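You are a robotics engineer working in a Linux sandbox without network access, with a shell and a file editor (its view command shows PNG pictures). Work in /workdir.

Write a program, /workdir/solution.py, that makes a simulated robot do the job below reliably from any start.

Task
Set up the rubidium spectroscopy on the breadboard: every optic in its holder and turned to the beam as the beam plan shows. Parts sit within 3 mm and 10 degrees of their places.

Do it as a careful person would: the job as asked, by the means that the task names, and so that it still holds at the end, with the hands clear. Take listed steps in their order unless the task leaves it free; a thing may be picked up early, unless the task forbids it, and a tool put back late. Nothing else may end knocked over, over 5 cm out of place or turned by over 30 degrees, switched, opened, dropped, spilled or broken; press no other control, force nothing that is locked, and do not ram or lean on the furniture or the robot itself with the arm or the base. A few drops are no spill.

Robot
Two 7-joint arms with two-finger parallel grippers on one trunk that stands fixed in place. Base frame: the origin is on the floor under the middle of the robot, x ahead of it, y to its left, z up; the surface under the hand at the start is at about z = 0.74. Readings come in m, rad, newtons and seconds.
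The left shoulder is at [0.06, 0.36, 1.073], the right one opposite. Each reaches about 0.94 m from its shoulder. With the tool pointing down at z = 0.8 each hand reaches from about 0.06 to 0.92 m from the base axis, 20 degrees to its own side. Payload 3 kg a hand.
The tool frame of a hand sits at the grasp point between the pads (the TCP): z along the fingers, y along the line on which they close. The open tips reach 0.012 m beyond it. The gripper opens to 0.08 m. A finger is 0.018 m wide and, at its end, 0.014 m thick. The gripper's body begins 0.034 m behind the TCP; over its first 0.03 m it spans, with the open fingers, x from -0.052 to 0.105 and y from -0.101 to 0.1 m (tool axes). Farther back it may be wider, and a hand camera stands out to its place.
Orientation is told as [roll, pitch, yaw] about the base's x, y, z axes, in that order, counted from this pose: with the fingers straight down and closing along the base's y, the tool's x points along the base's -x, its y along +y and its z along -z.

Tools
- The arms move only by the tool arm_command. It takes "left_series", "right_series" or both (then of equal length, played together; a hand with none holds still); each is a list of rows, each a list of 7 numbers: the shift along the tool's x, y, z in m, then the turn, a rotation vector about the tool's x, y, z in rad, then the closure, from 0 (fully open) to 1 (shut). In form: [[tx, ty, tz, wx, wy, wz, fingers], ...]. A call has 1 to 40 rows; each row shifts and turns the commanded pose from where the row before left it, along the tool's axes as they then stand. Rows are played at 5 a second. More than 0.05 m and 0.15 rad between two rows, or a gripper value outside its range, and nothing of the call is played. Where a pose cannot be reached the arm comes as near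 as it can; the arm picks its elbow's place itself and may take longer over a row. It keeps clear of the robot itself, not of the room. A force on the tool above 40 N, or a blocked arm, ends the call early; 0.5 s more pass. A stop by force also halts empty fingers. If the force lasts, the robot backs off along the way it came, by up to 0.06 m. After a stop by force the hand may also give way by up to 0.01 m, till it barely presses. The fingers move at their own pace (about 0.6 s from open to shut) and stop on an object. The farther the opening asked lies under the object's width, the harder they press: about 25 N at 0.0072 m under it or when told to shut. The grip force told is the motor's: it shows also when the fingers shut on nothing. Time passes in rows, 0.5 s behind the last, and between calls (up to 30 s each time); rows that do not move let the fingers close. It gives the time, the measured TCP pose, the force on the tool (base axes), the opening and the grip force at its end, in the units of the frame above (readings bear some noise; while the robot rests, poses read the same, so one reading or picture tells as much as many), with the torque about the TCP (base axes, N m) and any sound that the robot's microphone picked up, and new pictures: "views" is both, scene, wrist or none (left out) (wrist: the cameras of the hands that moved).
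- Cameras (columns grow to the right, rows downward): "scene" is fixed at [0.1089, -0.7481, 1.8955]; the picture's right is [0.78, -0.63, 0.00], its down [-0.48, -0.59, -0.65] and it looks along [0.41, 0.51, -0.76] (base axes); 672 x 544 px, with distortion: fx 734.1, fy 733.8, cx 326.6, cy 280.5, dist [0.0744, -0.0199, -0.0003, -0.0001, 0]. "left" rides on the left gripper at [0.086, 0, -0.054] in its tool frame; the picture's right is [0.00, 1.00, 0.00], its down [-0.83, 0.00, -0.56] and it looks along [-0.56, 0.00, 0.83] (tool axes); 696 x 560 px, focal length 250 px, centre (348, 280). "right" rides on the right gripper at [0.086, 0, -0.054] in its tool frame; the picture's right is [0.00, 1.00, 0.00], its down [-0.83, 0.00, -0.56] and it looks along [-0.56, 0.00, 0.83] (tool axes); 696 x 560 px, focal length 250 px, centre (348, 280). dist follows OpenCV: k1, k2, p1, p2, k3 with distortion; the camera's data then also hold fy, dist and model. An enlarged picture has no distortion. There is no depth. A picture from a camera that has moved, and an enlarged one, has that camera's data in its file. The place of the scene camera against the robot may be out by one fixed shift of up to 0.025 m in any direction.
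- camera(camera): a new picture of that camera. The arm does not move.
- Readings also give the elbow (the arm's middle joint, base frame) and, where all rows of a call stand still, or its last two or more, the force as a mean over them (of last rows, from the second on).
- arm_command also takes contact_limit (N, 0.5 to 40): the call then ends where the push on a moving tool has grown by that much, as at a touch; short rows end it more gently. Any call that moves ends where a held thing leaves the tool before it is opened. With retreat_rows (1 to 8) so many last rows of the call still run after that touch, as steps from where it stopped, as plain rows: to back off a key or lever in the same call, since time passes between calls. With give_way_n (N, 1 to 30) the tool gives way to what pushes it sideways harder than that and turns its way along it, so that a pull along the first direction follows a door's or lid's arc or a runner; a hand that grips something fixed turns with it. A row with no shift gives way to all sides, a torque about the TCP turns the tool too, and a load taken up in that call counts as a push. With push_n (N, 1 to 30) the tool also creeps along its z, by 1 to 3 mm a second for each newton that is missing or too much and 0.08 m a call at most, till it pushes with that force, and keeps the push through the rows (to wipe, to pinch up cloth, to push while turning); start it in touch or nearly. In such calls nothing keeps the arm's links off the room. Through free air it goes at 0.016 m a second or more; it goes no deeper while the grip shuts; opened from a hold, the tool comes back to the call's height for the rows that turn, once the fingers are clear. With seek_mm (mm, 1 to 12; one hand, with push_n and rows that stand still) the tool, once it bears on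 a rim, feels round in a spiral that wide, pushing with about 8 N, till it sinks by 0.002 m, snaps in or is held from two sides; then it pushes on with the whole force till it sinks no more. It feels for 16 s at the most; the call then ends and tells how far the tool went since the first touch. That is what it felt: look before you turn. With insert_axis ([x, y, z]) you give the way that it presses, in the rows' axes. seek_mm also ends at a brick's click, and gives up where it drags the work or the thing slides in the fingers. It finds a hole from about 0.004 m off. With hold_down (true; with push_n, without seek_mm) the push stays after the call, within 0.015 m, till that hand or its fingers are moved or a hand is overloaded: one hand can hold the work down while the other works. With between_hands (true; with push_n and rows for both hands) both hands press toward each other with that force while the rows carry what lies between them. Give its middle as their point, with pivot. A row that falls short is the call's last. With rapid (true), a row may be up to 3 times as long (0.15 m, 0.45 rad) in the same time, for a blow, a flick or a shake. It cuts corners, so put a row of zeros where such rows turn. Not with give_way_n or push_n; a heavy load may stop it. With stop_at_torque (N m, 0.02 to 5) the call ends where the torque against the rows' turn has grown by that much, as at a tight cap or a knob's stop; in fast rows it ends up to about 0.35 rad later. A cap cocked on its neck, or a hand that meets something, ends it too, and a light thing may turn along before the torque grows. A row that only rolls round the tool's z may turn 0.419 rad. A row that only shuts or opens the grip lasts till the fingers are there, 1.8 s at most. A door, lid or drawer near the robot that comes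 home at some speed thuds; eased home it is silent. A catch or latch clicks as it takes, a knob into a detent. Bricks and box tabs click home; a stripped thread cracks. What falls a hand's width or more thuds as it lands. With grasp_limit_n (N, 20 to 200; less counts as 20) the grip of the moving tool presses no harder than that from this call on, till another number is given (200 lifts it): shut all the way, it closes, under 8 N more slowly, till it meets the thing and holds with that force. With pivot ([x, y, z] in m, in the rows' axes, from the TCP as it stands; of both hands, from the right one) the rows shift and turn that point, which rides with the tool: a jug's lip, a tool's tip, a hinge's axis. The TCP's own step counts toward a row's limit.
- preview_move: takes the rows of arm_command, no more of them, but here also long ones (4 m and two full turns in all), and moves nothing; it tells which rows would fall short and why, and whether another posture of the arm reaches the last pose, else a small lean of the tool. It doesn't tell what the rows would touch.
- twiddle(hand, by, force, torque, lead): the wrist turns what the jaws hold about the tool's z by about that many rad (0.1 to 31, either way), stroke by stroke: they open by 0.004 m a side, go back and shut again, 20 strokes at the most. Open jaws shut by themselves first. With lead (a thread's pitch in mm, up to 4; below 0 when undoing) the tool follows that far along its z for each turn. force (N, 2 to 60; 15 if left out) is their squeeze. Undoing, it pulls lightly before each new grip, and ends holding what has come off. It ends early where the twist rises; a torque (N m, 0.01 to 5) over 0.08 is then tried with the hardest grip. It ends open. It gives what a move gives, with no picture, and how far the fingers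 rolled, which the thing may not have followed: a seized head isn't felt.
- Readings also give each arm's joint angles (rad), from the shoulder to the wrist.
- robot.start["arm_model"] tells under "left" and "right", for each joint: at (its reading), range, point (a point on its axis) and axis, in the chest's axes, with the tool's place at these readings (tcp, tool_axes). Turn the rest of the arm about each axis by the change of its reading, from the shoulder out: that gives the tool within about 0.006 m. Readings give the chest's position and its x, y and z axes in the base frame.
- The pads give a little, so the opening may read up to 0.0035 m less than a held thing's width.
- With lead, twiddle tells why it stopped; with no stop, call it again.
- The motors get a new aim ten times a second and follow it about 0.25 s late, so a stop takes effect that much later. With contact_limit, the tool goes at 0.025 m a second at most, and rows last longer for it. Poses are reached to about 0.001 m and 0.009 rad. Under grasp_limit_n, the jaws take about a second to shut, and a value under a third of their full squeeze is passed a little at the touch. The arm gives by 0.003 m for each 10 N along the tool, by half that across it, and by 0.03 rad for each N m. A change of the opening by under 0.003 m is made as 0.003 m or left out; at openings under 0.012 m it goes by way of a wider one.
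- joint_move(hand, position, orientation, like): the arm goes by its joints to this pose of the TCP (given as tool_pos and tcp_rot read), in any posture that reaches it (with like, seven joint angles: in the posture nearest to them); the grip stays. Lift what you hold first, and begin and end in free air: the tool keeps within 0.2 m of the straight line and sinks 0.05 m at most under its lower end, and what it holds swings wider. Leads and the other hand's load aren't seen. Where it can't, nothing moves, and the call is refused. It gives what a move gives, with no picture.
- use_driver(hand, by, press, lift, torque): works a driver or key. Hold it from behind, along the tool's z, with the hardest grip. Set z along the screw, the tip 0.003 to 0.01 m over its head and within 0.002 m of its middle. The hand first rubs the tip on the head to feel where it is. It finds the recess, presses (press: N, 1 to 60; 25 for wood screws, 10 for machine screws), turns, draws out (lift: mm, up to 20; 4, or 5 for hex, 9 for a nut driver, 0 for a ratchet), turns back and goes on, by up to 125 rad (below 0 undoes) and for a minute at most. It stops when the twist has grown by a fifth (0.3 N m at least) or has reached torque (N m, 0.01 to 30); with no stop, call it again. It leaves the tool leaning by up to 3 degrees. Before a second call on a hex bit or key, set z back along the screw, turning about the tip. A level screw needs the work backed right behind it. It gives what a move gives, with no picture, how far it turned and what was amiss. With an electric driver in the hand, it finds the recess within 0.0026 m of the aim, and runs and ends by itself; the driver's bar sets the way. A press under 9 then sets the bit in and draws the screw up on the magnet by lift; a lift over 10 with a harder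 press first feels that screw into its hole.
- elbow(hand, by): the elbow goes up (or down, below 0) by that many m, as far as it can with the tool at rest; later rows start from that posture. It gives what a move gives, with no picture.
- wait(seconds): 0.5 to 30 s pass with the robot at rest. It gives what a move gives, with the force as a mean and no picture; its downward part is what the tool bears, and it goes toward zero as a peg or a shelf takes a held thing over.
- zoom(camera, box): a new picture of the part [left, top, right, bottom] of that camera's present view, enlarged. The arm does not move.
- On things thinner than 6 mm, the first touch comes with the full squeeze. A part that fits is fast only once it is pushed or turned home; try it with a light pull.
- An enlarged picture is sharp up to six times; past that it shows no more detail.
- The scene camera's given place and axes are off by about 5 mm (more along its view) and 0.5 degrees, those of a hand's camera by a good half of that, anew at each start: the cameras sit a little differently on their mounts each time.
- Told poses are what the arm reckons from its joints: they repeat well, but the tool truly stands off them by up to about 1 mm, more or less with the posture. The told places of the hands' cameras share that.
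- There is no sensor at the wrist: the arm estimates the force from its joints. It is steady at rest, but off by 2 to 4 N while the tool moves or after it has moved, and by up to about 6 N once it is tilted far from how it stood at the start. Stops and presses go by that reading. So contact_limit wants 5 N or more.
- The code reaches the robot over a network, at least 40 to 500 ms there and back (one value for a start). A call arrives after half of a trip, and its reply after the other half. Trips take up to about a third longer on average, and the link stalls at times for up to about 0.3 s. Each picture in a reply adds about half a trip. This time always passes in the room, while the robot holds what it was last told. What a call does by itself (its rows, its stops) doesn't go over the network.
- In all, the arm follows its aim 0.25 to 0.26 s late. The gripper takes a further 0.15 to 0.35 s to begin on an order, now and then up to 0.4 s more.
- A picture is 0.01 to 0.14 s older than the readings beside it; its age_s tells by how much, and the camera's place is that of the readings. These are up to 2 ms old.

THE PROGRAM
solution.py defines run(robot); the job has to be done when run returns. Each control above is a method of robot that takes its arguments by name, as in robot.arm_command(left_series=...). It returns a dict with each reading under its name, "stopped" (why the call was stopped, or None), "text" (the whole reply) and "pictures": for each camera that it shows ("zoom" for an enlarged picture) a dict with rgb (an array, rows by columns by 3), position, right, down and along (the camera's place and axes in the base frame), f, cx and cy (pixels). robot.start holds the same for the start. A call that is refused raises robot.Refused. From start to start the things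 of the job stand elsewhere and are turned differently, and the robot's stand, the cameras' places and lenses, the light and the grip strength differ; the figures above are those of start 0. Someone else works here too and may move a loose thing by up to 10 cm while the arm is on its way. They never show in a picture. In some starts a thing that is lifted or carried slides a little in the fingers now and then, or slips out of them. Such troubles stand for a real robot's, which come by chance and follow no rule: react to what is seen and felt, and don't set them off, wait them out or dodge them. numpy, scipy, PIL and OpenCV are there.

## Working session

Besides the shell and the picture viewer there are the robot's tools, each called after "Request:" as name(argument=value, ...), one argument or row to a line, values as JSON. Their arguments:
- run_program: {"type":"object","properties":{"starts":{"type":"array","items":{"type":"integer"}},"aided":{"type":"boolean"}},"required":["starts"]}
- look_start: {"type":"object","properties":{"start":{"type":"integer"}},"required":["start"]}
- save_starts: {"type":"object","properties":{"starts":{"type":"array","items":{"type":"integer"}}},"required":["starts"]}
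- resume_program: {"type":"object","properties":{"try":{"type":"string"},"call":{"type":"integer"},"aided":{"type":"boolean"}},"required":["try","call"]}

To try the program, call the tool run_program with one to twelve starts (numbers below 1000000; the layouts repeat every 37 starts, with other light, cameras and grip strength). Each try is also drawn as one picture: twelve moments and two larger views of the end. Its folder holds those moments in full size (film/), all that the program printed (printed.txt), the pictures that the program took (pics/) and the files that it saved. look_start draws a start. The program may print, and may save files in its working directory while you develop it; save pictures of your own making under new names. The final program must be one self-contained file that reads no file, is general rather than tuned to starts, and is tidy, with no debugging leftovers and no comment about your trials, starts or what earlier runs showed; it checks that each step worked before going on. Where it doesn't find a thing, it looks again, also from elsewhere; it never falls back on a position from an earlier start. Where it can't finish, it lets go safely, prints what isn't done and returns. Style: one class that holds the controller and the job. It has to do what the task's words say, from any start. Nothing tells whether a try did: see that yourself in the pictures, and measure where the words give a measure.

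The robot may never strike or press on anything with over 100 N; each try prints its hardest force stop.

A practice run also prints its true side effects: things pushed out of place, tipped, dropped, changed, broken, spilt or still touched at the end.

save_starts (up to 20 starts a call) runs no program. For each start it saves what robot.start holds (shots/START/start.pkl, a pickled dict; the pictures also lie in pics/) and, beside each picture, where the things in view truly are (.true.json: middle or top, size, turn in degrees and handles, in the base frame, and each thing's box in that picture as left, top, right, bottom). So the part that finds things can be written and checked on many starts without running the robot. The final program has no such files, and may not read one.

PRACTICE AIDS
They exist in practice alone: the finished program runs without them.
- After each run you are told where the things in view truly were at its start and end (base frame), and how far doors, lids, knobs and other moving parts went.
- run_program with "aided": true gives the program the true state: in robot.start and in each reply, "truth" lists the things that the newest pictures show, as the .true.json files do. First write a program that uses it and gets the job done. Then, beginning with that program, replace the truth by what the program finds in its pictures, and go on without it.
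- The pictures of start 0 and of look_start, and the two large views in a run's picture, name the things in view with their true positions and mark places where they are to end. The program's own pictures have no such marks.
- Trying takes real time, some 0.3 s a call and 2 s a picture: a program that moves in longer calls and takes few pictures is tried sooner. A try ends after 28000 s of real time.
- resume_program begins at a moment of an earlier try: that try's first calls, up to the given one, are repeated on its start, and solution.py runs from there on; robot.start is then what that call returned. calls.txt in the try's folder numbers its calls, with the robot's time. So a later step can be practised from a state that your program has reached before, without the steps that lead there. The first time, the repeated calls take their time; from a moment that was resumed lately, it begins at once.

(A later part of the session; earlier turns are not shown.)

```bash
cd /workdir && for r in 46 37 44; do echo == $r; grep -v "  meas\|  seat\|  load s0.[4-9]\|  home\|  grip True\|  put\|  check\|  route\|STOPPED.*sank\|SEEK.*sank" runs/021_start$r/log.txt | cut -c1-150; done | head -330
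```

```text
== 46
[30 47s 228r] STOCK board (585.1 -38.9 753.0) missing [] ['coll54', 'phot38', 'yell39', 'lens43', 'cube40', 'filt34', 'blue53', 'cell45', 'mirr50', 'm
[30 47s 258r] MOVE mirror>socket left c0.1 w38 g53 lean0/0 from(547.4 89.8 753.1) t30
[53 119s 349r] MOVE collimator>HOME right c0.0 w30 g45 lean0/0 from(565.1 -153.9 752.9) t3
[76 163s 418r] MOVE iris>HOME left c0.0 w38 g52 lean0/0 from(511.8 409.3 740.3) t1
[88 189s 451r] STOPPED arm_command stopped in row 17 (left hand): the held thing left the tool; the commanded pose is now the measured one
[88 189s 451r]   NO ROOM left (-0.4 -1.6 -61.4) [0.295, 0.663, 0.159, 1.67, -0.136, 0.817, -1.054]
[89 190s 452r]   LET GO iris gap0.0 (679.6 74.2 862.5)
[91 192s 455r]   LOOK AGAIN ['(679.6 74.0 753.0)'] False
[99 201s 477r]    now iris (605.0 15.6 761.3) up-0.04 s0.33 new ERR(0.7 1.8 0.6) y-1 t92/91
[99 201s 537r] MOVE collimator>socket right c0.0 w30 g45 lean0/0 from(680.7 -38.0 759.0) t60
[122 275s 676r] MOVE collimator>HOME right c0.0 w30 g45 lean0/0 from(515.0 -419.2 751.0) t50
[129 314s 707r]   DOUBT lens 1 0.20 ERR(0.5 0.7 0.1) y-1 t0/0
[129 314s 707r]   LOOK AGAIN ['(457.5 -337.2 789.7)'] False
[138 324s 729r] MOVE collimator>HOME right c0.0 w30 g45 lean0/0 from(515.4 -419.0 751.4) t3
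[161 370s 791r] MOVE mirror>HOME left c0.1 w38 g53 lean0/0 from(665.7 385.5 740.4) t1
[185 416s 855r] MOVE dump>HOME right c0.9 w23 g38 lean15/15 from(699.9 -72.5 752.7) t0
[208 462s 921r] MOVE cube>HOME right c2.1 w20 g35 lean15/15 from(747.1 -2.3 740.5) t0
[230 497s 969r] MOVE cell>HOME right c0.0 w25 g40 lean0/0 from(757.2 -238.2 752.2) t0
[258 541s 1028r] MOVE mirror>HOME left c0.1 w38 g53 lean0/0 from(460.6 247.4 751.0) t1
[281 583s 1084r] MOVE blue waveplate>HOME left c0.0 w38 g52 lean0/0 from(740.0 351.8 740.0) t0
[303 620s 1132r] MOVE yellow waveplate>HOME right c0.0 w38 g52 lean0/0 from(691.0 -370.6 751.1) t1
[327 661s 1183r] MOVE filter>HOME right c0.2 w36 g51 lean15/15 from(401.0 322.6 740.2) t1
[350 703s 1236r] MOVE mirror>HOME right c0.2 w38 g53 lean15/15 from(558.1 -358.5 751.5) t1
[372 740s 1289r] MOVE mirror>HOME left c0.1 w38 g53 lean0/0 from(429.9 -258.0 740.4) t1
[395 784s 1339r] MOVE lens>HOME right c0.1 w38 g52 lean0/0 from(457.1 -337.0 740.8) t0
[406 803s 1358r] STOPPED arm_command stopped in row 5 (right hand): the held thing left the tool; the commanded pose is now the measured one
[406 803s 1358r]   NO ROOM right (-49.6 -279.4 -93.8) [-0.557, 0.127, 0.565, 2.724, -0.223, 0.314, 0.518]
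[407 804s 1359r]   LET GO lens gap0.0 (457.8 -337.4 830.7)
[409 808s 1362r]   LOOK AGAIN ['(457.4 -337.2 753.0)'] False
[417 818s 1378r]    now lens (457.2 -335.8 740.3) up1.00 s0.44 new ERR(0.2 0.2 0.2) y-0 t0/0
[417 818s 1379r] MOVE lens>HOME right c0.1 w38 g52 lean0/0 from(457.2 -335.8 740.3) t1
[440 857s 1423r] MOVE photodiode>HOME left c0.1 w32 g47 lean15/15 from(441.7 391.4 740.5) t1
[482 930s 1548r] MOVE collimator>socket right c0.0 w30 g45 lean0/0 from(680.3 -38.5 759.0) t36
[504 995s 1635r] MOVE dump>socket right c0.0 w23 g38 lean0/0 from(639.7 26.0 758.9) t31
[526 1057s 1722r] DRAG iris right lean30 at(622.5 -38.6 780.5) by(40.0 -69.3 0.0) t29
[531 1094s 1744r]   touch (0.6 0.4 7.9) F [0.0, -0.4, 2.4] stopped in row 3 (right hand): the force
[534 1102s 1751r]   LOOK AGAIN ['(641.8 -66.5 759.0)'] False
[542 1112s 1765r]   GONE iris 4 sc-0.11 sup0.22 ERR(-39.4 70.2 0.3) y0 t91/91
[542 1112s 1774r]    now iris (644.5 -54.1 759.5) up-0.00 s0.34 new ERR(0.4 1.2 0.5) y-0 t90/91
[542 1112s 1777r] MOVE iris>socket right c2.7 w38 g46 lean46/52 from(644.5 -54.1 759.5) t3
[554 1148s 1814r] STOPPED arm_command stopped in row 7 (right hand): the held thing left the tool; the commanded pose is now the measured one
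[554 1148s 1814r]   NO ROOM right (217.3 -351.4 -90.4) [-0.236, 1.108, 0.693, 1.257, 0.047, 1.415, 0.967]
[555 1149s 1815r]   LET GO iris gap0.0 (667.0 -109.1 833.4)
[557 1152s 1817r]   LOOK AGAIN ['(666.8 -109.0 753.0)'] False
[565 1161s 1841r]    now iris (674.8 -98.6 761.0) up-0.03 s0.48 new ERR(0.5 0.3 0.8) y0 t92/91
[565 1161s 1877r] MOVE iris>floor right c2.7 w38 g52 lean2/0 from(674.8 -98.6 761.0) t36
[581 1223s 1940r]   touch (-0.5 -0.1 0.5) F [0.1, 0.4, 0.4] stopped in row 2 (right hand): the force
[585 1228s 1946r]   LOOK AGAIN ['(465.3 -561.1 746.5)'] False
[593 1239s 1964r] MOVE iris>socket right c2.0 w38 g52 lean45/45 from(465.6 -611.1 746.4) t2
[603 1259s 1987r]   touch (0.1 0.7 2.6) F [-1.5, -0.6, 0.5] stopped in row 2 (right hand): the force
[618 1290s 2042r] MOVE collimator>HOME right c0.0 w30 g45 lean0/0 from(515.0 -419.2 751.0) t2
[641 1334s 2113r] MOVE iris>HOME left c0.0 w38 g52 lean0/0 from(460.6 247.4 751.0) t0
[664 1378s 2178r] MOVE dump>HOME right c0.0 w23 g38 lean0/0 from(503.8 -348.1 750.9) t1
[676 1407s 2205r] STOPPED arm_command stopped in row 24 (right hand): the held thing left the tool; the commanded pose is now the measured one
[676 1407s 2205r]   NO ROOM right (-2.7 1.0 -61.8) [-0.019, 0.885, 0.773, 1.56, -0.712, 0.991, -2.169]
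[677 1408s 2206r]   LET GO dump gap0.0 (640.0 27.1 863.5)
[679 1410s 2208r]   LOOK AGAIN ['(639.9 27.1 753.0)'] False
[688 1428s 2243r]    now dump (676.9 22.3 757.8) up0.11 s0.50 new ERR(0.7 1.3 -0.5) y-3 t84/85
[688 1428s 2297r] MOVE iris>socket left c0.0 w38 g52 lean0/0 from(679.9 76.3 759.2) t54
[710 1494s 2405r] MOVE cube>socket right c2.0 w34 g49 lean0/0 from(585.1 26.4 759.8) t43
[734 1571s 2532r] MOVE blue waveplate>socket right c0.0 w38 g52 lean0/0 from(584.6 86.3 759.2) t54
[756 1639s 2639r] MOVE cell>floor left c0.0 w25 g40 lean0/0 from(584.7 -46.7 815.8) t48
[756 1639s 2639r]   UNTANGLE left (329.8 580.4 1100.0)
[776 1709s 2700r]   GONE cell 1 sc-0.04 sup0.22 ERR(-2.1 10.2 0.4) y0 t0/45
[776 1709s 2700r]   LOOK AGAIN ['(754.9 491.2 752.4)'] False
[784 1719s 2714r]   GONE cell 4 sc0.00 sup0.25 ERR(-2.1 10.2 0.4) y0 t0/45
[784 1719s 2715r]    now cell (756.8 482.7 752.1) up1.00 s0.49 new ERR(-0.2 1.7 0.1) y0 t0/45
[784 1719s 2757r] MOVE collimator>socket right c0.0 w30 g45 lean0/0 from(680.1 -38.6 759.0) t42
[807 1791s 2879r] MOVE mirror>socket left c0.1 w38 g53 lean0/0 from(679.6 146.5 759.3) t47
[830 1862s 2986r] MOVE dump>floor right c3.9 w28 g43 lean9/8 from(676.9 22.3 757.8) t35
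[850 1930s 3039r]   LOOK AGAIN ['(465.2 -580.7 752.2)'] False
[858 1939s 3050r]    now dump (466.5 -532.4 740.9) up0.18 s0.50 shifted ERR(-0.7 0.1 -1.9) y-3 t80/85
[858 1939s 3050r] MOVE dump>HOME right c1.8 w28 g43 lean35/45 from(466.5 -532.4 740.9) t0
[858 1939s 3050r]   UNTANGLE right (514.3 -669.8 899.4)
[884 1994s 3103r] MOVE collimator>HOME right c0.0 w30 g45 lean0/0 from(590.0 -407.4 750.9) t1
[906 2030s 3147r] MOVE iris>HOME left c0.0 w38 g52 lean0/0 from(460.6 247.4 751.0) t1
[929 2074s 3202r] MOVE mirror>HOME left c0.1 w38 g53 lean0/0 from(536.6 247.4 750.9) t1
[940 2096s 3226r] STOPPED arm_command stopped in row 19 (left hand): the held thing left the tool; the commanded pose is now the measured one
[940 2096s 3226r]   NO ROOM left (-0.8 -0.2 -61.1) [1.049, 0.808, -0.84, 1.747, 0.737, 0.935, 0.682]
[941 2097s 3226r]   LET GO mirror gap0.0 (681.9 148.3 864.6)
[943 2099s 3229r]   LOOK AGAIN ['(681.8 148.5 753.0)'] False
[951 2108s 3246r]    now mirror (720.9 178.1 744.5) up0.38 s0.48 new ERR(-0.7 1.0 2.1) y-3 t68/70
[951 2108s 3275r] MOVE mirror>floor left c6.5 w38 g64 lean34/27 from(720.9 178.1 744.5) t29
[967 2167s 3322r]   touch (0.5 0.0 2.2) F [1.3, -1.4, 1.2] stopped in row 2 (left hand): the force 
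[971 2172s 3332r] MOVE mirror>socket left c1.3 w38 g53 lean21/60 from(501.6 501.7 746.0) t3
[995 2223s 3393r] MOVE mirror>HOME left c0.1 w38 g53 lean0/0 from(536.6 319.4 751.0) t3
[1017 2259s 3439r] MOVE cube>HOME right c1.7 w34 g42 lean15/15 from(515.0 -419.2 751.0) t2
[1033 2291s 3469r]   touch (0.2 0.8 6.0) F [1.5, 0.7, 0.7] stopped in row 1 (right hand): the held 
[1034 2292s 3470r]   NOT HOME (0.2 0.7 34.0) F [1.4, 0.8, 0.7]
[1034 2292s 3470r]   LOWER FAILED
[1034 2292s 3470r]   LET GO cube gap0.0 (585.2 25.7 843.7)
[1036 2295s 3471r]   LOOK AGAIN ['(585.2 25.7 753.0)'] False
[1045 2309s 3501r]    now cube (585.3 26.3 759.8) up1.00 s0.38 new ERR(0.4 1.2 1.2) y-0 t0/0
[1045 2309s 3502r] MOVE cell>HOME left c0.0 w25 g40 lean0/0 from(756.8 482.7 752.1) t0
[1067 2359s 3552r] MOVE blue waveplate>HOME right c0.0 w38 g52 lean0/0 from(503.8 -348.1 750.9) t1
[1093 2409s 3601r] Traceback (most recent call last):
  File "solution.py", line 2139, in run
    try: _Dev(r).run()
         ~~~~~~~~~~~^^
  File "solution.py", line 2008, in run
    self.build()
    ~~~~~~~~~~^^
  File "solution.py", line 1998, in build
    self.check_board()
    ~~~~~~~~~~~~~~~~^^
  File "solution.py", line 2131, in check_board
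    super().check_board()
    ~~~~~~~~~~~~~~~~~~~^^
  File "solution.py", line 1982, in check_board
    views += self.look_round(carry(self.board.pose, np.array([x, y, 0.06])))
             ~~~~~~~~~~~~~~~^^^^^^^^^^^^^^^^^^^^^^^^^^^^^^^^^^^^^^^^^^^^^^^^
  File "solution.py", line 1290, in look_round
    views.append(self.look_at(arm, point, [place(view.pose) for view in views], arm.aim))
                 ~~~~~~~~~~~~^^^^^^^^^^^^^^^^^^^^^^^^^^^^^^^^^^^^^^^^^^^^^^^^^^^^^^^^^^^
  File "solution.py", line 1283, in look_at
    if np.isfinite(cost.min()) and not self.travel(arm, tools[cost.argmin()]):
                                       ~~~~~~~~~~~^^^^^^^^^^^^^^^^^^^^^^^^^^^
  File "solution.py", line 1184, in travel
    return self.rise(arm) and self.follow(arm, self.route(arm, arm.aim, self.lifted(arm, goal)))
                              ~~~~~~~~~~~^^^^^^^^^^^^^^^^^^^^^^^^^^^^^^^^^^^^^^^^^^^^^^^^^^^^^^^
  File "solution.py", line 2108, in follow
    r=super().follow(arm,poses,stride,**kw)
  File "solution.py", line 1086, in follow
    self.readings = self.robot.arm_command(**{arm.name + '_series': rows[first:first + 40]}, views='none',
                    ~~~~~~~~~~~~~~~~~~~~~~^^^^^^^^^^^^^^^^^^^^^^^^^^^^^^^^^^^^^^^^^^^^^^^^^^^^^^^^^^^^^^^^
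                                           **options)
                                           ^^^^^^^^^^
  File "solution.py", line 2045, in call
    if s.f and _tm.time()-s.t0>_LIMIT: raise _Watch()
                                       ^^^^^^^^^^^^^^
<run_path>._Watch

== 37
[30 46s 218r] STOCK board (634.6 -40.7 753.0) missing [] ['coll47', 'phot47', 'yell57', 'lens41', 'cube38', 'filt49', 'blue47', 'cell50', 'mirr53', 'm
[30 46s 257r] MOVE cell>floor right c0.7 w25 g40 lean15/15 from(617.7 -202.7 765.5) t39
[43 101s 313r]   touch (0.2 -0.8 1.5) F [0.5, -0.3, 2.9] stopped in row 2 (right hand): the force
[47 106s 336r] MOVE mirror>floor right c3.1 w38 g53 lean15/15 from(822.6 -312.0 746.7) t15
[60 149s 384r] STOPPED arm_command stopped in row 4 (right hand): the held thing left the tool; the commanded pose is now the measured one
[60 149s 384r]   NO ROOM right (227.4 219.8 -74.4) [-0.37, 0.785, 0.365, 1.758, -0.552, 0.433, 0.367]
[61 150s 385r]   LET GO mirror gap0.0 (760.3 -370.8 809.1)
[63 154s 388r]   LOOK AGAIN ['(760.4 -370.1 753.0)'] False
[71 163s 412r]    now mirror (828.8 -315.5 758.7) up-0.00 s0.53 new ERR(0.3 -1.2 -0.5) y-170 t90/90
[71 163s 414r] MOVE mirror>socket right c3.6 w18 g34 lean45/45 from(828.8 -315.5 758.7) t2
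[96 213s 496r] MOVE collimator>HOME right c0.0 w30 g45 lean0/0 from(690.8 -479.2 739.9) t3
[118 253s 561r] MOVE iris>HOME left c0.0 w38 g52 lean0/0 from(652.9 403.5 739.7) t1
[130 277s 592r] STOPPED arm_command stopped in row 18 (left hand): the held thing left the tool; the commanded pose is now the measured one
[130 277s 592r]   NO ROOM left (78.8 152.4 -92.7) [-0.103, 1.023, 0.433, 1.176, -0.438, 1.03, -0.452]
[131 278s 592r]   LET GO iris gap0.0 (808.4 226.4 832.8)
[133 281s 595r]   LOOK AGAIN ['(808.4 226.6 753.0)'] False
[141 293s 616r]    now iris (801.7 253.5 740.4) up1.00 s0.40 new ERR(-0.3 -0.5 0.4) y-0 t0/0
[141 293s 617r] MOVE iris>HOME left c0.1 w38 g52 lean0/0 from(801.7 253.5 740.4) t1
[164 336s 680r] MOVE mirror>HOME left c0.8 w38 g53 lean0/0 from(594.8 -64.5 753.2) t1
[181 381s 750r]   SEEK (3.0 2.7 -3.7) 
[189 404s 793r]   NOT HOME (-3.7 -5.5 -8.7) F [0.2, -0.8, -0.3]
[196 422s 822r]   NOT HOME (1.2 -4.4 -8.9) F [-1.1, -0.7, -2.2]
[198 426s 831r]   LOWER FAILED
[198 426s 831r]   LOOK AGAIN ['(729.6 144.3 759.0)'] False
[217 477s 918r]   SEEK (2.7 -2.1 -8.9) 
[223 485s 933r] MOVE mirror>HOME left c0.1 w38 g53 lean0/0 from(546.5 381.4 739.8) t3
[245 526s 991r] MOVE dump>HOME left c0.0 w23 g38 lean0/0 from(504.7 -174.7 740.6) t1
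[255 544s 1011r] STOPPED arm_command stopped in row 5 (left hand): the held thing left the tool; the commanded pose is now the measured one
[255 544s 1011r]   NO ROOM left (-189.9 -199.4 -90.5) [0.89, 0.738, -0.01, 1.607, 0.01, 0.796, 0.991]
[256 545s 1011r]   LET GO dump gap0.0 (502.2 -175.0 834.6)
[258 548s 1014r]   LOOK AGAIN ['(502.1 -175.0 753.0)'] False
[267 563s 1034r]    now dump (496.2 -173.3 739.9) up1.00 s0.42 new ERR(0.4 -0.3 -0.0) y-1 t0/0
[267 563s 1035r] MOVE dump>HOME left c0.0 w23 g38 lean0/0 from(496.2 -173.3 739.9) t1
[291 614s 1091r] MOVE cube>HOME left c2.0 w20 g35 lean0/0 from(516.8 194.6 740.3) t0
[313 652s 1141r] MOVE mirror>HOME left c0.1 w38 g53 lean0/0 from(482.4 248.3 751.0) t1
[335 688s 1193r] MOVE blue waveplate>HOME left c0.1 w38 g52 lean15/15 from(726.9 218.7 750.6) t0
[357 727s 1243r] MOVE yellow waveplate>HOME right c0.0 w38 g52 lean0/0 from(700.7 -133.4 752.8) t1
[365 741s 1257r]   DOUBT collimator 1 0.33 ERR(-0.4 -0.7 0.0) y0 t0/0
[365 741s 1257r]   LOOK AGAIN ['(729.6 -37.8 807.1)'] False
[374 753s 1274r]    now collimator (731.0 -39.4 760.7) up1.00 s0.47 shifted ERR(1.0 0.7 1.7) y1 t0/0
[374 753s 1274r]    now yellow waveplate (701.5 -131.6 754.3) up1.00 s0.57 shifted ERR(0.6 1.3 1.1) y0 t0/0
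[374 753s 1274r]    now iris (730.8 76.3 760.6) up1.00 s0.40 shifted ERR(0.8 1.2 1.6) y1 t0/0
[374 753s 1275r] MOVE yellow waveplate>HOME right c0.0 w38 g52 lean0/0 from(701.5 -131.6 754.3) t1
[375 757s 1277r]   UNTANGLE right (768.1 -135.9 898.8)
[388 781s 1301r] STOPPED arm_command stopped in row 5 (right hand): the held thing left the tool; the commanded pose is now the measured one
[388 781s 1301r]   NO ROOM right (133.7 -40.6 -91.1) [0.264, 0.869, 0.012, 1.368, -0.012, 0.904, 0.216]
[389 782s 1302r]   LET GO yellow waveplate gap0.0 (768.2 -161.6 834.0)
[391 785s 1304r]   LOOK AGAIN ['(768.2 -161.3 753.0)'] False
[399 795s 1323r]    now yellow waveplate (740.1 -173.6 759.0) up-0.02 s0.55 new ERR(-0.9 -0.8 -0.6) y-4 t91/91
[399 795s 1349r] DRAG yellow waveplate right lean0 at(788.3 -204.0 788.9) by(10.0 17.3 0.0) t26
[405 833s 1373r]   touch (0.1 0.2 8.4) F [0.4, 0.9, 1.4] stopped in row 2 (right hand): the force
[408 839s 1376r]   LOOK AGAIN ['(786.9 -191.3 758.2)'] False
[416 848s 1390r]   GONE yellow waveplate 4 sc-0.04 sup0.25 ERR(-9.9 -18.8 3.4) y86 t91/104
[416 848s 1395r]    now yellow waveplate (750.4 -155.9 763.9) up-0.25 s0.58 new ERR(-0.7 -0.5 -0.6) y1 t104/104
[416 848s 1421r] DRAG yellow waveplate right lean0 at(797.0 -185.4 772.5) by(-5.2 19.3 0.0) t26
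[421 883s 1444r]   touch (0.4 -0.0 7.5) F [0.5, 1.0, 2.1] stopped in row 3 (right hand): the force
[424 889s 1449r]   LOOK AGAIN ['(788.2 -171.8 751.5)'] False
[432 900s 1464r]   GONE yellow waveplate 4 sc-0.12 sup0.21 ERR(1.3 -21.5 -0.6) y10 t104/104
[432 900s 1470r]    now yellow waveplate (751.3 -130.0 761.8) up-0.22 s0.60 new ERR(-0.7 -0.1 -1.4) y1 t102/104
[432 900s 1492r] DRAG yellow waveplate right lean0 at(793.5 -166.4 771.6) by(0.0 20.0 0.0) t23
[437 938s 1515r]   touch (0.1 0.6 8.8) F [1.7, -0.4, 2.0] stopped in row 3 (right hand): the force
[440 943s 1519r]   LOOK AGAIN ['(787.8 -151.5 751.1)'] False
[448 953s 1533r]   GONE yellow waveplate 4 sc-0.05 sup0.24 ERR(0.3 -19.1 -1.4) y-0 t102/105
[448 953s 1540r]    now collimator (730.0 -41.3 759.3) up1.00 s0.47 shifted ERR(0.0 -1.2 0.3) y-0 t0/0
[448 953s 1540r]    now yellow waveplate (751.0 -111.8 764.6) up-0.26 s0.55 new ERR(-0.7 -1.1 -0.2) y1 t105/105
[448 953s 1561r] MOVE yellow waveplate>floor right c2.9 w38 g52 lean15/30 from(751.0 -111.8 764.6) t21
[467 1014s 1608r]   LOOK AGAIN ['(514.6 -559.1 746.3)'] False
[475 1024s 1621r]    now cell (515.0 -488.1 752.6) up1.00 s0.50 shifted ERR(-0.0 -1.1 -0.4) y0 t1/10
[475 1024s 1621r]    now yellow waveplate (512.9 -607.4 746.4) up-0.01 s0.55 shifted ERR(0.1 -0.6 0.1) y-0 t91/91
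[475 1024s 1626r] MOVE cell>floor right c2.2 w69 g77 lean15/15 from(515.0 -488.1 752.6) t5
[488 1052s 1651r]   touch (0.2 -0.2 1.3) F [-0.3, 0.2, 1.5] stopped in row 2 (right hand): the force
[492 1057s 1658r] MOVE yellow waveplate>socket right c1.9 w38 g52 lean31/60 from(512.9 -607.4 746.4) t2
[516 1099s 1704r] MOVE cell>HOME right c0.0 w25 g40 lean0/0 from(644.6 -570.7 752.4) t1
[538 1139s 1747r] MOVE yellow waveplate>HOME right c0.0 w38 g52 lean0/0 from(664.4 -410.3 751.0) t0
[560 1174s 1789r] MOVE filter>HOME right c0.1 w36 g51 lean0/0 from(575.3 61.6 753.4) t1
[582 1210s 1835r] MOVE mirror>HOME right c0.1 w38 g53 lean0/0 from(512.5 -405.8 751.0) t1
[604 1245s 1897r] MOVE mirror>HOME left c0.1 w38 g53 lean0/0 from(502.2 -40.3 740.3) t1
[627 1285s 1956r] MOVE lens>HOME right c1.1 w38 g52 lean21/21 from(646.4 -292.9 739.8) t0
[638 1308s 1980r] STOPPED arm_command stopped in row 6 (right hand): the held thing left the tool; the commanded pose is now the measured one
[638 1308s 1980r]   NO ROOM right (95.3 -229.2 -66.9) [-0.4, 0.578, 0.475, 1.89, 0.066, 0.93, 0.148]
[639 1308s 1981r]   LET GO lens gap0.0 (650.6 -294.4 860.7)
[641 1311s 1983r]   LOOK AGAIN ['(650.4 -294.3 753.0)'] False
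[649 1320s 2008r]    now lens (659.0 -301.2 744.4) up0.02 s0.40 new ERR(-0.4 -1.8 -0.8) y-2 t89/91
[649 1320s 2086r] DRAG lens right lean15 at(605.6 -280.1 766.2) by(-65.0 0.0 0.0) t78
[655 1363s 2118r]   touch (0.9 -0.3 7.1) F [-0.9, -0.1, 2.5] stopped in row 3 (right hand): the force
[658 1370s 2126r]   LOOK AGAIN ['(579.0 -287.6 745.4)'] False
[666 1379s 2141r]   GONE lens 4 sc-0.22 sup0.28 ERR(64.6 -2.8 -0.8) y-2 t89/91
[666 1379s 2153r]    now lens (594.1 -299.0 745.1) up0.02 s0.34 new ERR(-0.5 -1.6 -0.1) y-0 t89/91
[666 1379s 2232r] DRAG lens right lean0 at(538.9 -284.8 765.0) by(-65.0 0.0 0.0) t79
[671 1419s 2256r]   touch (-0.3 0.6 6.7) F [-0.6, -0.1, 2.3] stopped in row 3 (right hand): the force
[674 1427s 2266r]   LOOK AGAIN ['(513.7 -286.7 746.2)'] False
[682 1438s 2283r]   GONE lens 4 sc-0.25 sup0.29 ERR(65.5 -1.6 -0.1) y-1 t89/91
[682 1438s 2292r]    now lens (529.2 -297.5 747.3) up-0.02 s0.49 new ERR(0.5 -0.3 0.6) y-1 t91/91
[682 1438s 2295r] MOVE lens>socket left c2.0 w38 g52 lean46/45 from(529.2 -297.5 747.3) t3
[688 1456s 2315r] PREVIEW left hand would fall short: row 9, 10, 11 (row 9: joint 5, 6 at its end (1 is at the shoulder); short by 0.102 m and 0.367 r
[689 1456s 2323r] MOVE lens>socket left c2.6 w38 g52 lean46/45 from(529.6 -293.4 745.9) t8
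[714 1508s 2388r] MOVE lens>HOME left c0.0 w38 g52 lean0/0 from(563.9 314.0 751.0) t2
[737 1551s 2441r] MOVE photodiode>HOME right c0.2 w32 g47 lean0/0 from(576.5 191.7 740.2) t1
== 44
[30 42s 285r] STOCK board (634.9 60.6 753.0) missing [] ['coll48', 'yell42', 'lens54', 'cube46', 'filt42', 'blue44', 'cell45', 'mirr53', 'mirr49', 'mi
[30 42s 310r] MOVE mirror>socket left c0.1 w38 g53 lean0/0 from(708.2 157.8 753.1) t25
[53 108s 398r] MOVE mirror>socket left c1.0 w38 g53 lean15/15 from(590.4 86.4 753.0) t4
[63 124s 419r] STOPPED arm_command stopped in row 5 (left hand): the held thing left the tool; the commanded pose is now the measured one
[63 124s 419r]   NO ROOM left (28.8 -254.5 -80.4) [-0.007, 0.555, 0.585, 1.97, -0.757, 0.876, -0.92]
[64 125s 420r]   LET GO mirror gap0.0 (587.3 78.0 860.4)
[66 128s 422r]   LOOK AGAIN ['(587.5 77.8 753.0)'] False
[74 135s 444r]    now mirror (591.5 83.7 752.6) up1.00 s0.47 new ERR(0.8 1.2 -0.4) y1 t0/0
[74 135s 447r] MOVE mirror>socket right c0.9 w38 g64 lean0/0 from(591.5 83.7 752.6) t3
[97 183s 526r] MOVE filter>socket left c2.5 w36 g51 lean30/60 from(603.1 607.7 745.5) t3
[123 227s 598r] MOVE collimator>HOME right c0.7 w30 g45 lean0/0 from(770.7 -305.2 750.8) t2
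[146 267s 663r] MOVE iris>HOME left c0.0 w38 g52 lean0/0 from(602.7 187.2 753.1) t1
[146 267s 663r]   UNTANGLE left (329.9 581.1 1099.4)
[171 313s 729r] MOVE mirror>HOME left c0.1 w38 g53 lean0/0 from(774.3 379.1 739.3) t1
[193 344s 788r] MOVE dump>HOME left c0.0 w23 g38 lean0/0 from(659.0 -53.0 753.1) t1
[203 361s 808r] STOPPED arm_command stopped in row 5 (left hand): the held thing left the tool; the commanded pose is now the measured one
[203 361s 808r]   NO ROOM left (-34.3 -179.1 -80.2) [0.466, 0.831, 0.182, 1.426, -0.175, 0.901, 1.11]
[204 362s 809r]   LET GO dump gap0.0 (657.2 -53.7 844.6)
[206 364s 811r]   LOOK AGAIN ['(657.1 -53.5 753.0)'] False
[215 380s 832r]   GONE cell 4 sc-0.30 sup0.21 ERR(-35.1 133.8 12.2) y5 t0/152
[215 380s 844r]    now cell (715.8 -233.9 752.3) up1.00 s0.38 new ERR(-0.2 1.1 -0.7) y-0 t0/152
[215 380s 844r]    now dump (692.6 -57.2 758.9) up0.10 s0.41 new ERR(0.1 -0.2 -0.7) y-176 t84/77
[215 380s 923r] MOVE lens>socket right c0.0 w38 g52 lean0/0 from(599.4 -128.4 753.4) t79
[237 442s 1028r] MOVE dump>floor right c6.0 w23 g38 lean6/7 from(692.6 -57.2 758.9) t40
[256 505s 1087r]   LOOK AGAIN ['(514.5 -481.1 754.0)'] False
[264 513s 1100r]    now dump (517.2 -432.5 743.9) up0.14 s0.41 shifted ERR(-0.2 1.0 -0.4) y-179 t82/78
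[264 513s 1102r] MOVE dump>socket right c1.2 w23 g38 lean22/60 from(517.2 -432.5 743.9) t2
[288 558s 1161r] MOVE dump>HOME right c0.3 w23 g38 lean15/15 from(611.7 -334.0 751.0) t3
[311 602s 1221r] MOVE cube>HOME left c1.7 w34 g42 lean0/0 from(603.9 352.2 751.5) t1
[323 624s 1244r] STOPPED arm_command stopped in row 6 (left hand): the held thing left the tool; the commanded pose is now the measured one
[323 624s 1244r]   NO ROOM left (-30.5 227.0 -76.0) [0.241, 0.379, -0.216, 2.241, 0.161, 0.532, 0.115]
[324 625s 1245r]   LET GO cube gap0.0 (604.6 352.7 841.1)
[326 628s 1247r]   LOOK AGAIN ['(604.3 352.6 753.0)'] False
[334 635s 1261r]    now cube (604.0 354.0 751.3) up1.00 s0.45 new ERR(0.0 1.0 0.7) y-0 t0/0
[334 635s 1264r] MOVE cube>HOME left c1.7 w34 g42 lean0/0 from(604.0 354.0 751.3) t3
[357 678s 1313r] MOVE cell>HOME right c1.7 w25 g33 lean15/0 from(715.8 -233.9 752.3) t0
[386 725s 1374r] MOVE mirror>HOME left c0.1 w38 g53 lean0/0 from(491.2 335.7 750.9) t0
[398 748s 1396r] STOPPED arm_command stopped in row 10 (left hand): the held thing left the tool; the commanded pose is now the measured one
[398 748s 1396r]   NO ROOM left (75.9 112.6 -73.6) [0.052, 0.588, -0.059, 1.827, 0.044, 0.735, -1.358]
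[399 748s 1396r]   LET GO mirror gap0.0 (707.5 361.4 851.4)
[401 751s 1398r]   LOOK AGAIN ['(707.6 361.5 753.0)'] False
[409 758s 1417r]    now mirror (683.7 325.5 759.2) up0.01 s0.51 new ERR(1.3 0.4 -1.5) y-1 t90/90
[409 758s 1420r] MOVE mirror>socket left c2.1 w38 g53 lean30/60 from(683.7 325.5 759.2) t3
[434 809s 1478r] MOVE mirror>HOME left c0.1 w38 g53 lean0/0 from(643.1 329.7 750.9) t1
[456 844s 1522r] MOVE blue waveplate>HOME left c0.0 w38 g52 lean0/0 from(727.0 471.5 739.7) t0
[478 878s 1566r] MOVE yellow waveplate>HOME left c0.0 w38 g52 lean0/0 from(448.9 -189.9 740.5) t0
[500 913s 1610r] MOVE filter>HOME left c0.1 w36 g51 lean0/0 from(493.0 407.0 751.3) t2
[522 949s 1654r] MOVE mirror>HOME right c0.1 w38 g53 lean0/0 from(546.9 -251.8 751.0) t1
[522 949s 1654r]   UNTANGLE right (328.0 -580.3 1097.5)
[542 1006s 1710r]   SEEK (-1.8 -0.5 -22.0) 
[548 1012s 1720r] MOVE mirror>HOME left c0.1 w38 g53 lean0/0 from(523.9 -49.5 753.4) t1
[571 1053s 1771r] MOVE lens>HOME right c0.0 w38 g52 lean0/0 from(536.5 -323.0 751.0) t0
[583 1075s 1793r] STOPPED arm_command stopped in row 15 (right hand): the held thing left the tool; the commanded pose is now the measured one
[583 1075s 1793r]   NO ROOM right (19.3 -231.9 -72.5) [0.565, 0.353, -0.239, 2.246, 0.155, 0.555, -0.496]
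[584 1076s 1793r]   LET GO lens gap0.0 (576.3 -190.9 852.0)
[586 1078s 1795r]   LOOK AGAIN ['(576.2 -190.8 753.0)'] False
[594 1087s 1811r]    now lens (588.7 -196.5 745.4) up0.48 s0.39 new ERR(-0.1 1.4 0.7) y-2 t61/62
[594 1087s 1842r] MOVE mirror>socket right c0.1 w38 g53 lean0/0 from(634.8 -124.3 759.3) t30
[617 1151s 1916r] MOVE lens>socket right c2.0 w12 g27 lean2/60 from(588.7 -196.5 745.4) t3
[636 1182s 1966r]   NOT HOME (0.4 0.2 18.0) F [1.3, -2.0, 0.2]
[636 1182s 1966r]   LOWER FAILED
[636 1182s 1966r]   LET GO lens gap0.0 (685.9 -347.8 839.5)
[638 1186s 1969r]   LOOK AGAIN ['(685.9 -347.7 753.0)'] False
[646 1194s 1989r]    now lens (687.3 -345.1 753.4) up1.00 s0.47 new ERR(0.1 1.0 2.1) y1 t5/6
[646 1194s 1990r] MOVE mirror>HOME right c0.1 w38 g53 lean0/0 from(536.5 -323.0 751.0) t1
[670 1237s 2058r] MOVE lens>HOME right c0.0 w38 g52 lean5/0 from(687.3 -345.1 753.4) t2
[680 1254s 2080r] STOPPED arm_command stopped in row 6 (right hand): the held thing left the tool; the commanded pose is now the measured one
[680 1254s 2080r]   NO ROOM right (127.9 -386.4 -67.4) [-0.119, 0.494, 0.14, 2.007, -0.089, 0.553, 0.569]
[681 1255s 2082r]   LET GO lens gap0.0 (684.9 -346.0 857.8)
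[683 1258s 2084r]   LOOK AGAIN ['(684.5 -346.0 753.0)'] False
[691 1266s 2107r]    now lens (700.8 -367.6 756.7) up0.01 s0.48 new ERR(0.1 0.2 0.1) y-0 t89/91
[691 1266s 2109r] MOVE lens>HOME right c2.6 w38 g52 lean44/47 from(700.8 -367.6 756.7) t2
[716 1315s 2180r] MOVE photodiode>HOME left c0.1 w32 g47 lean0/0 from(505.5 258.8 740.3) t2
```

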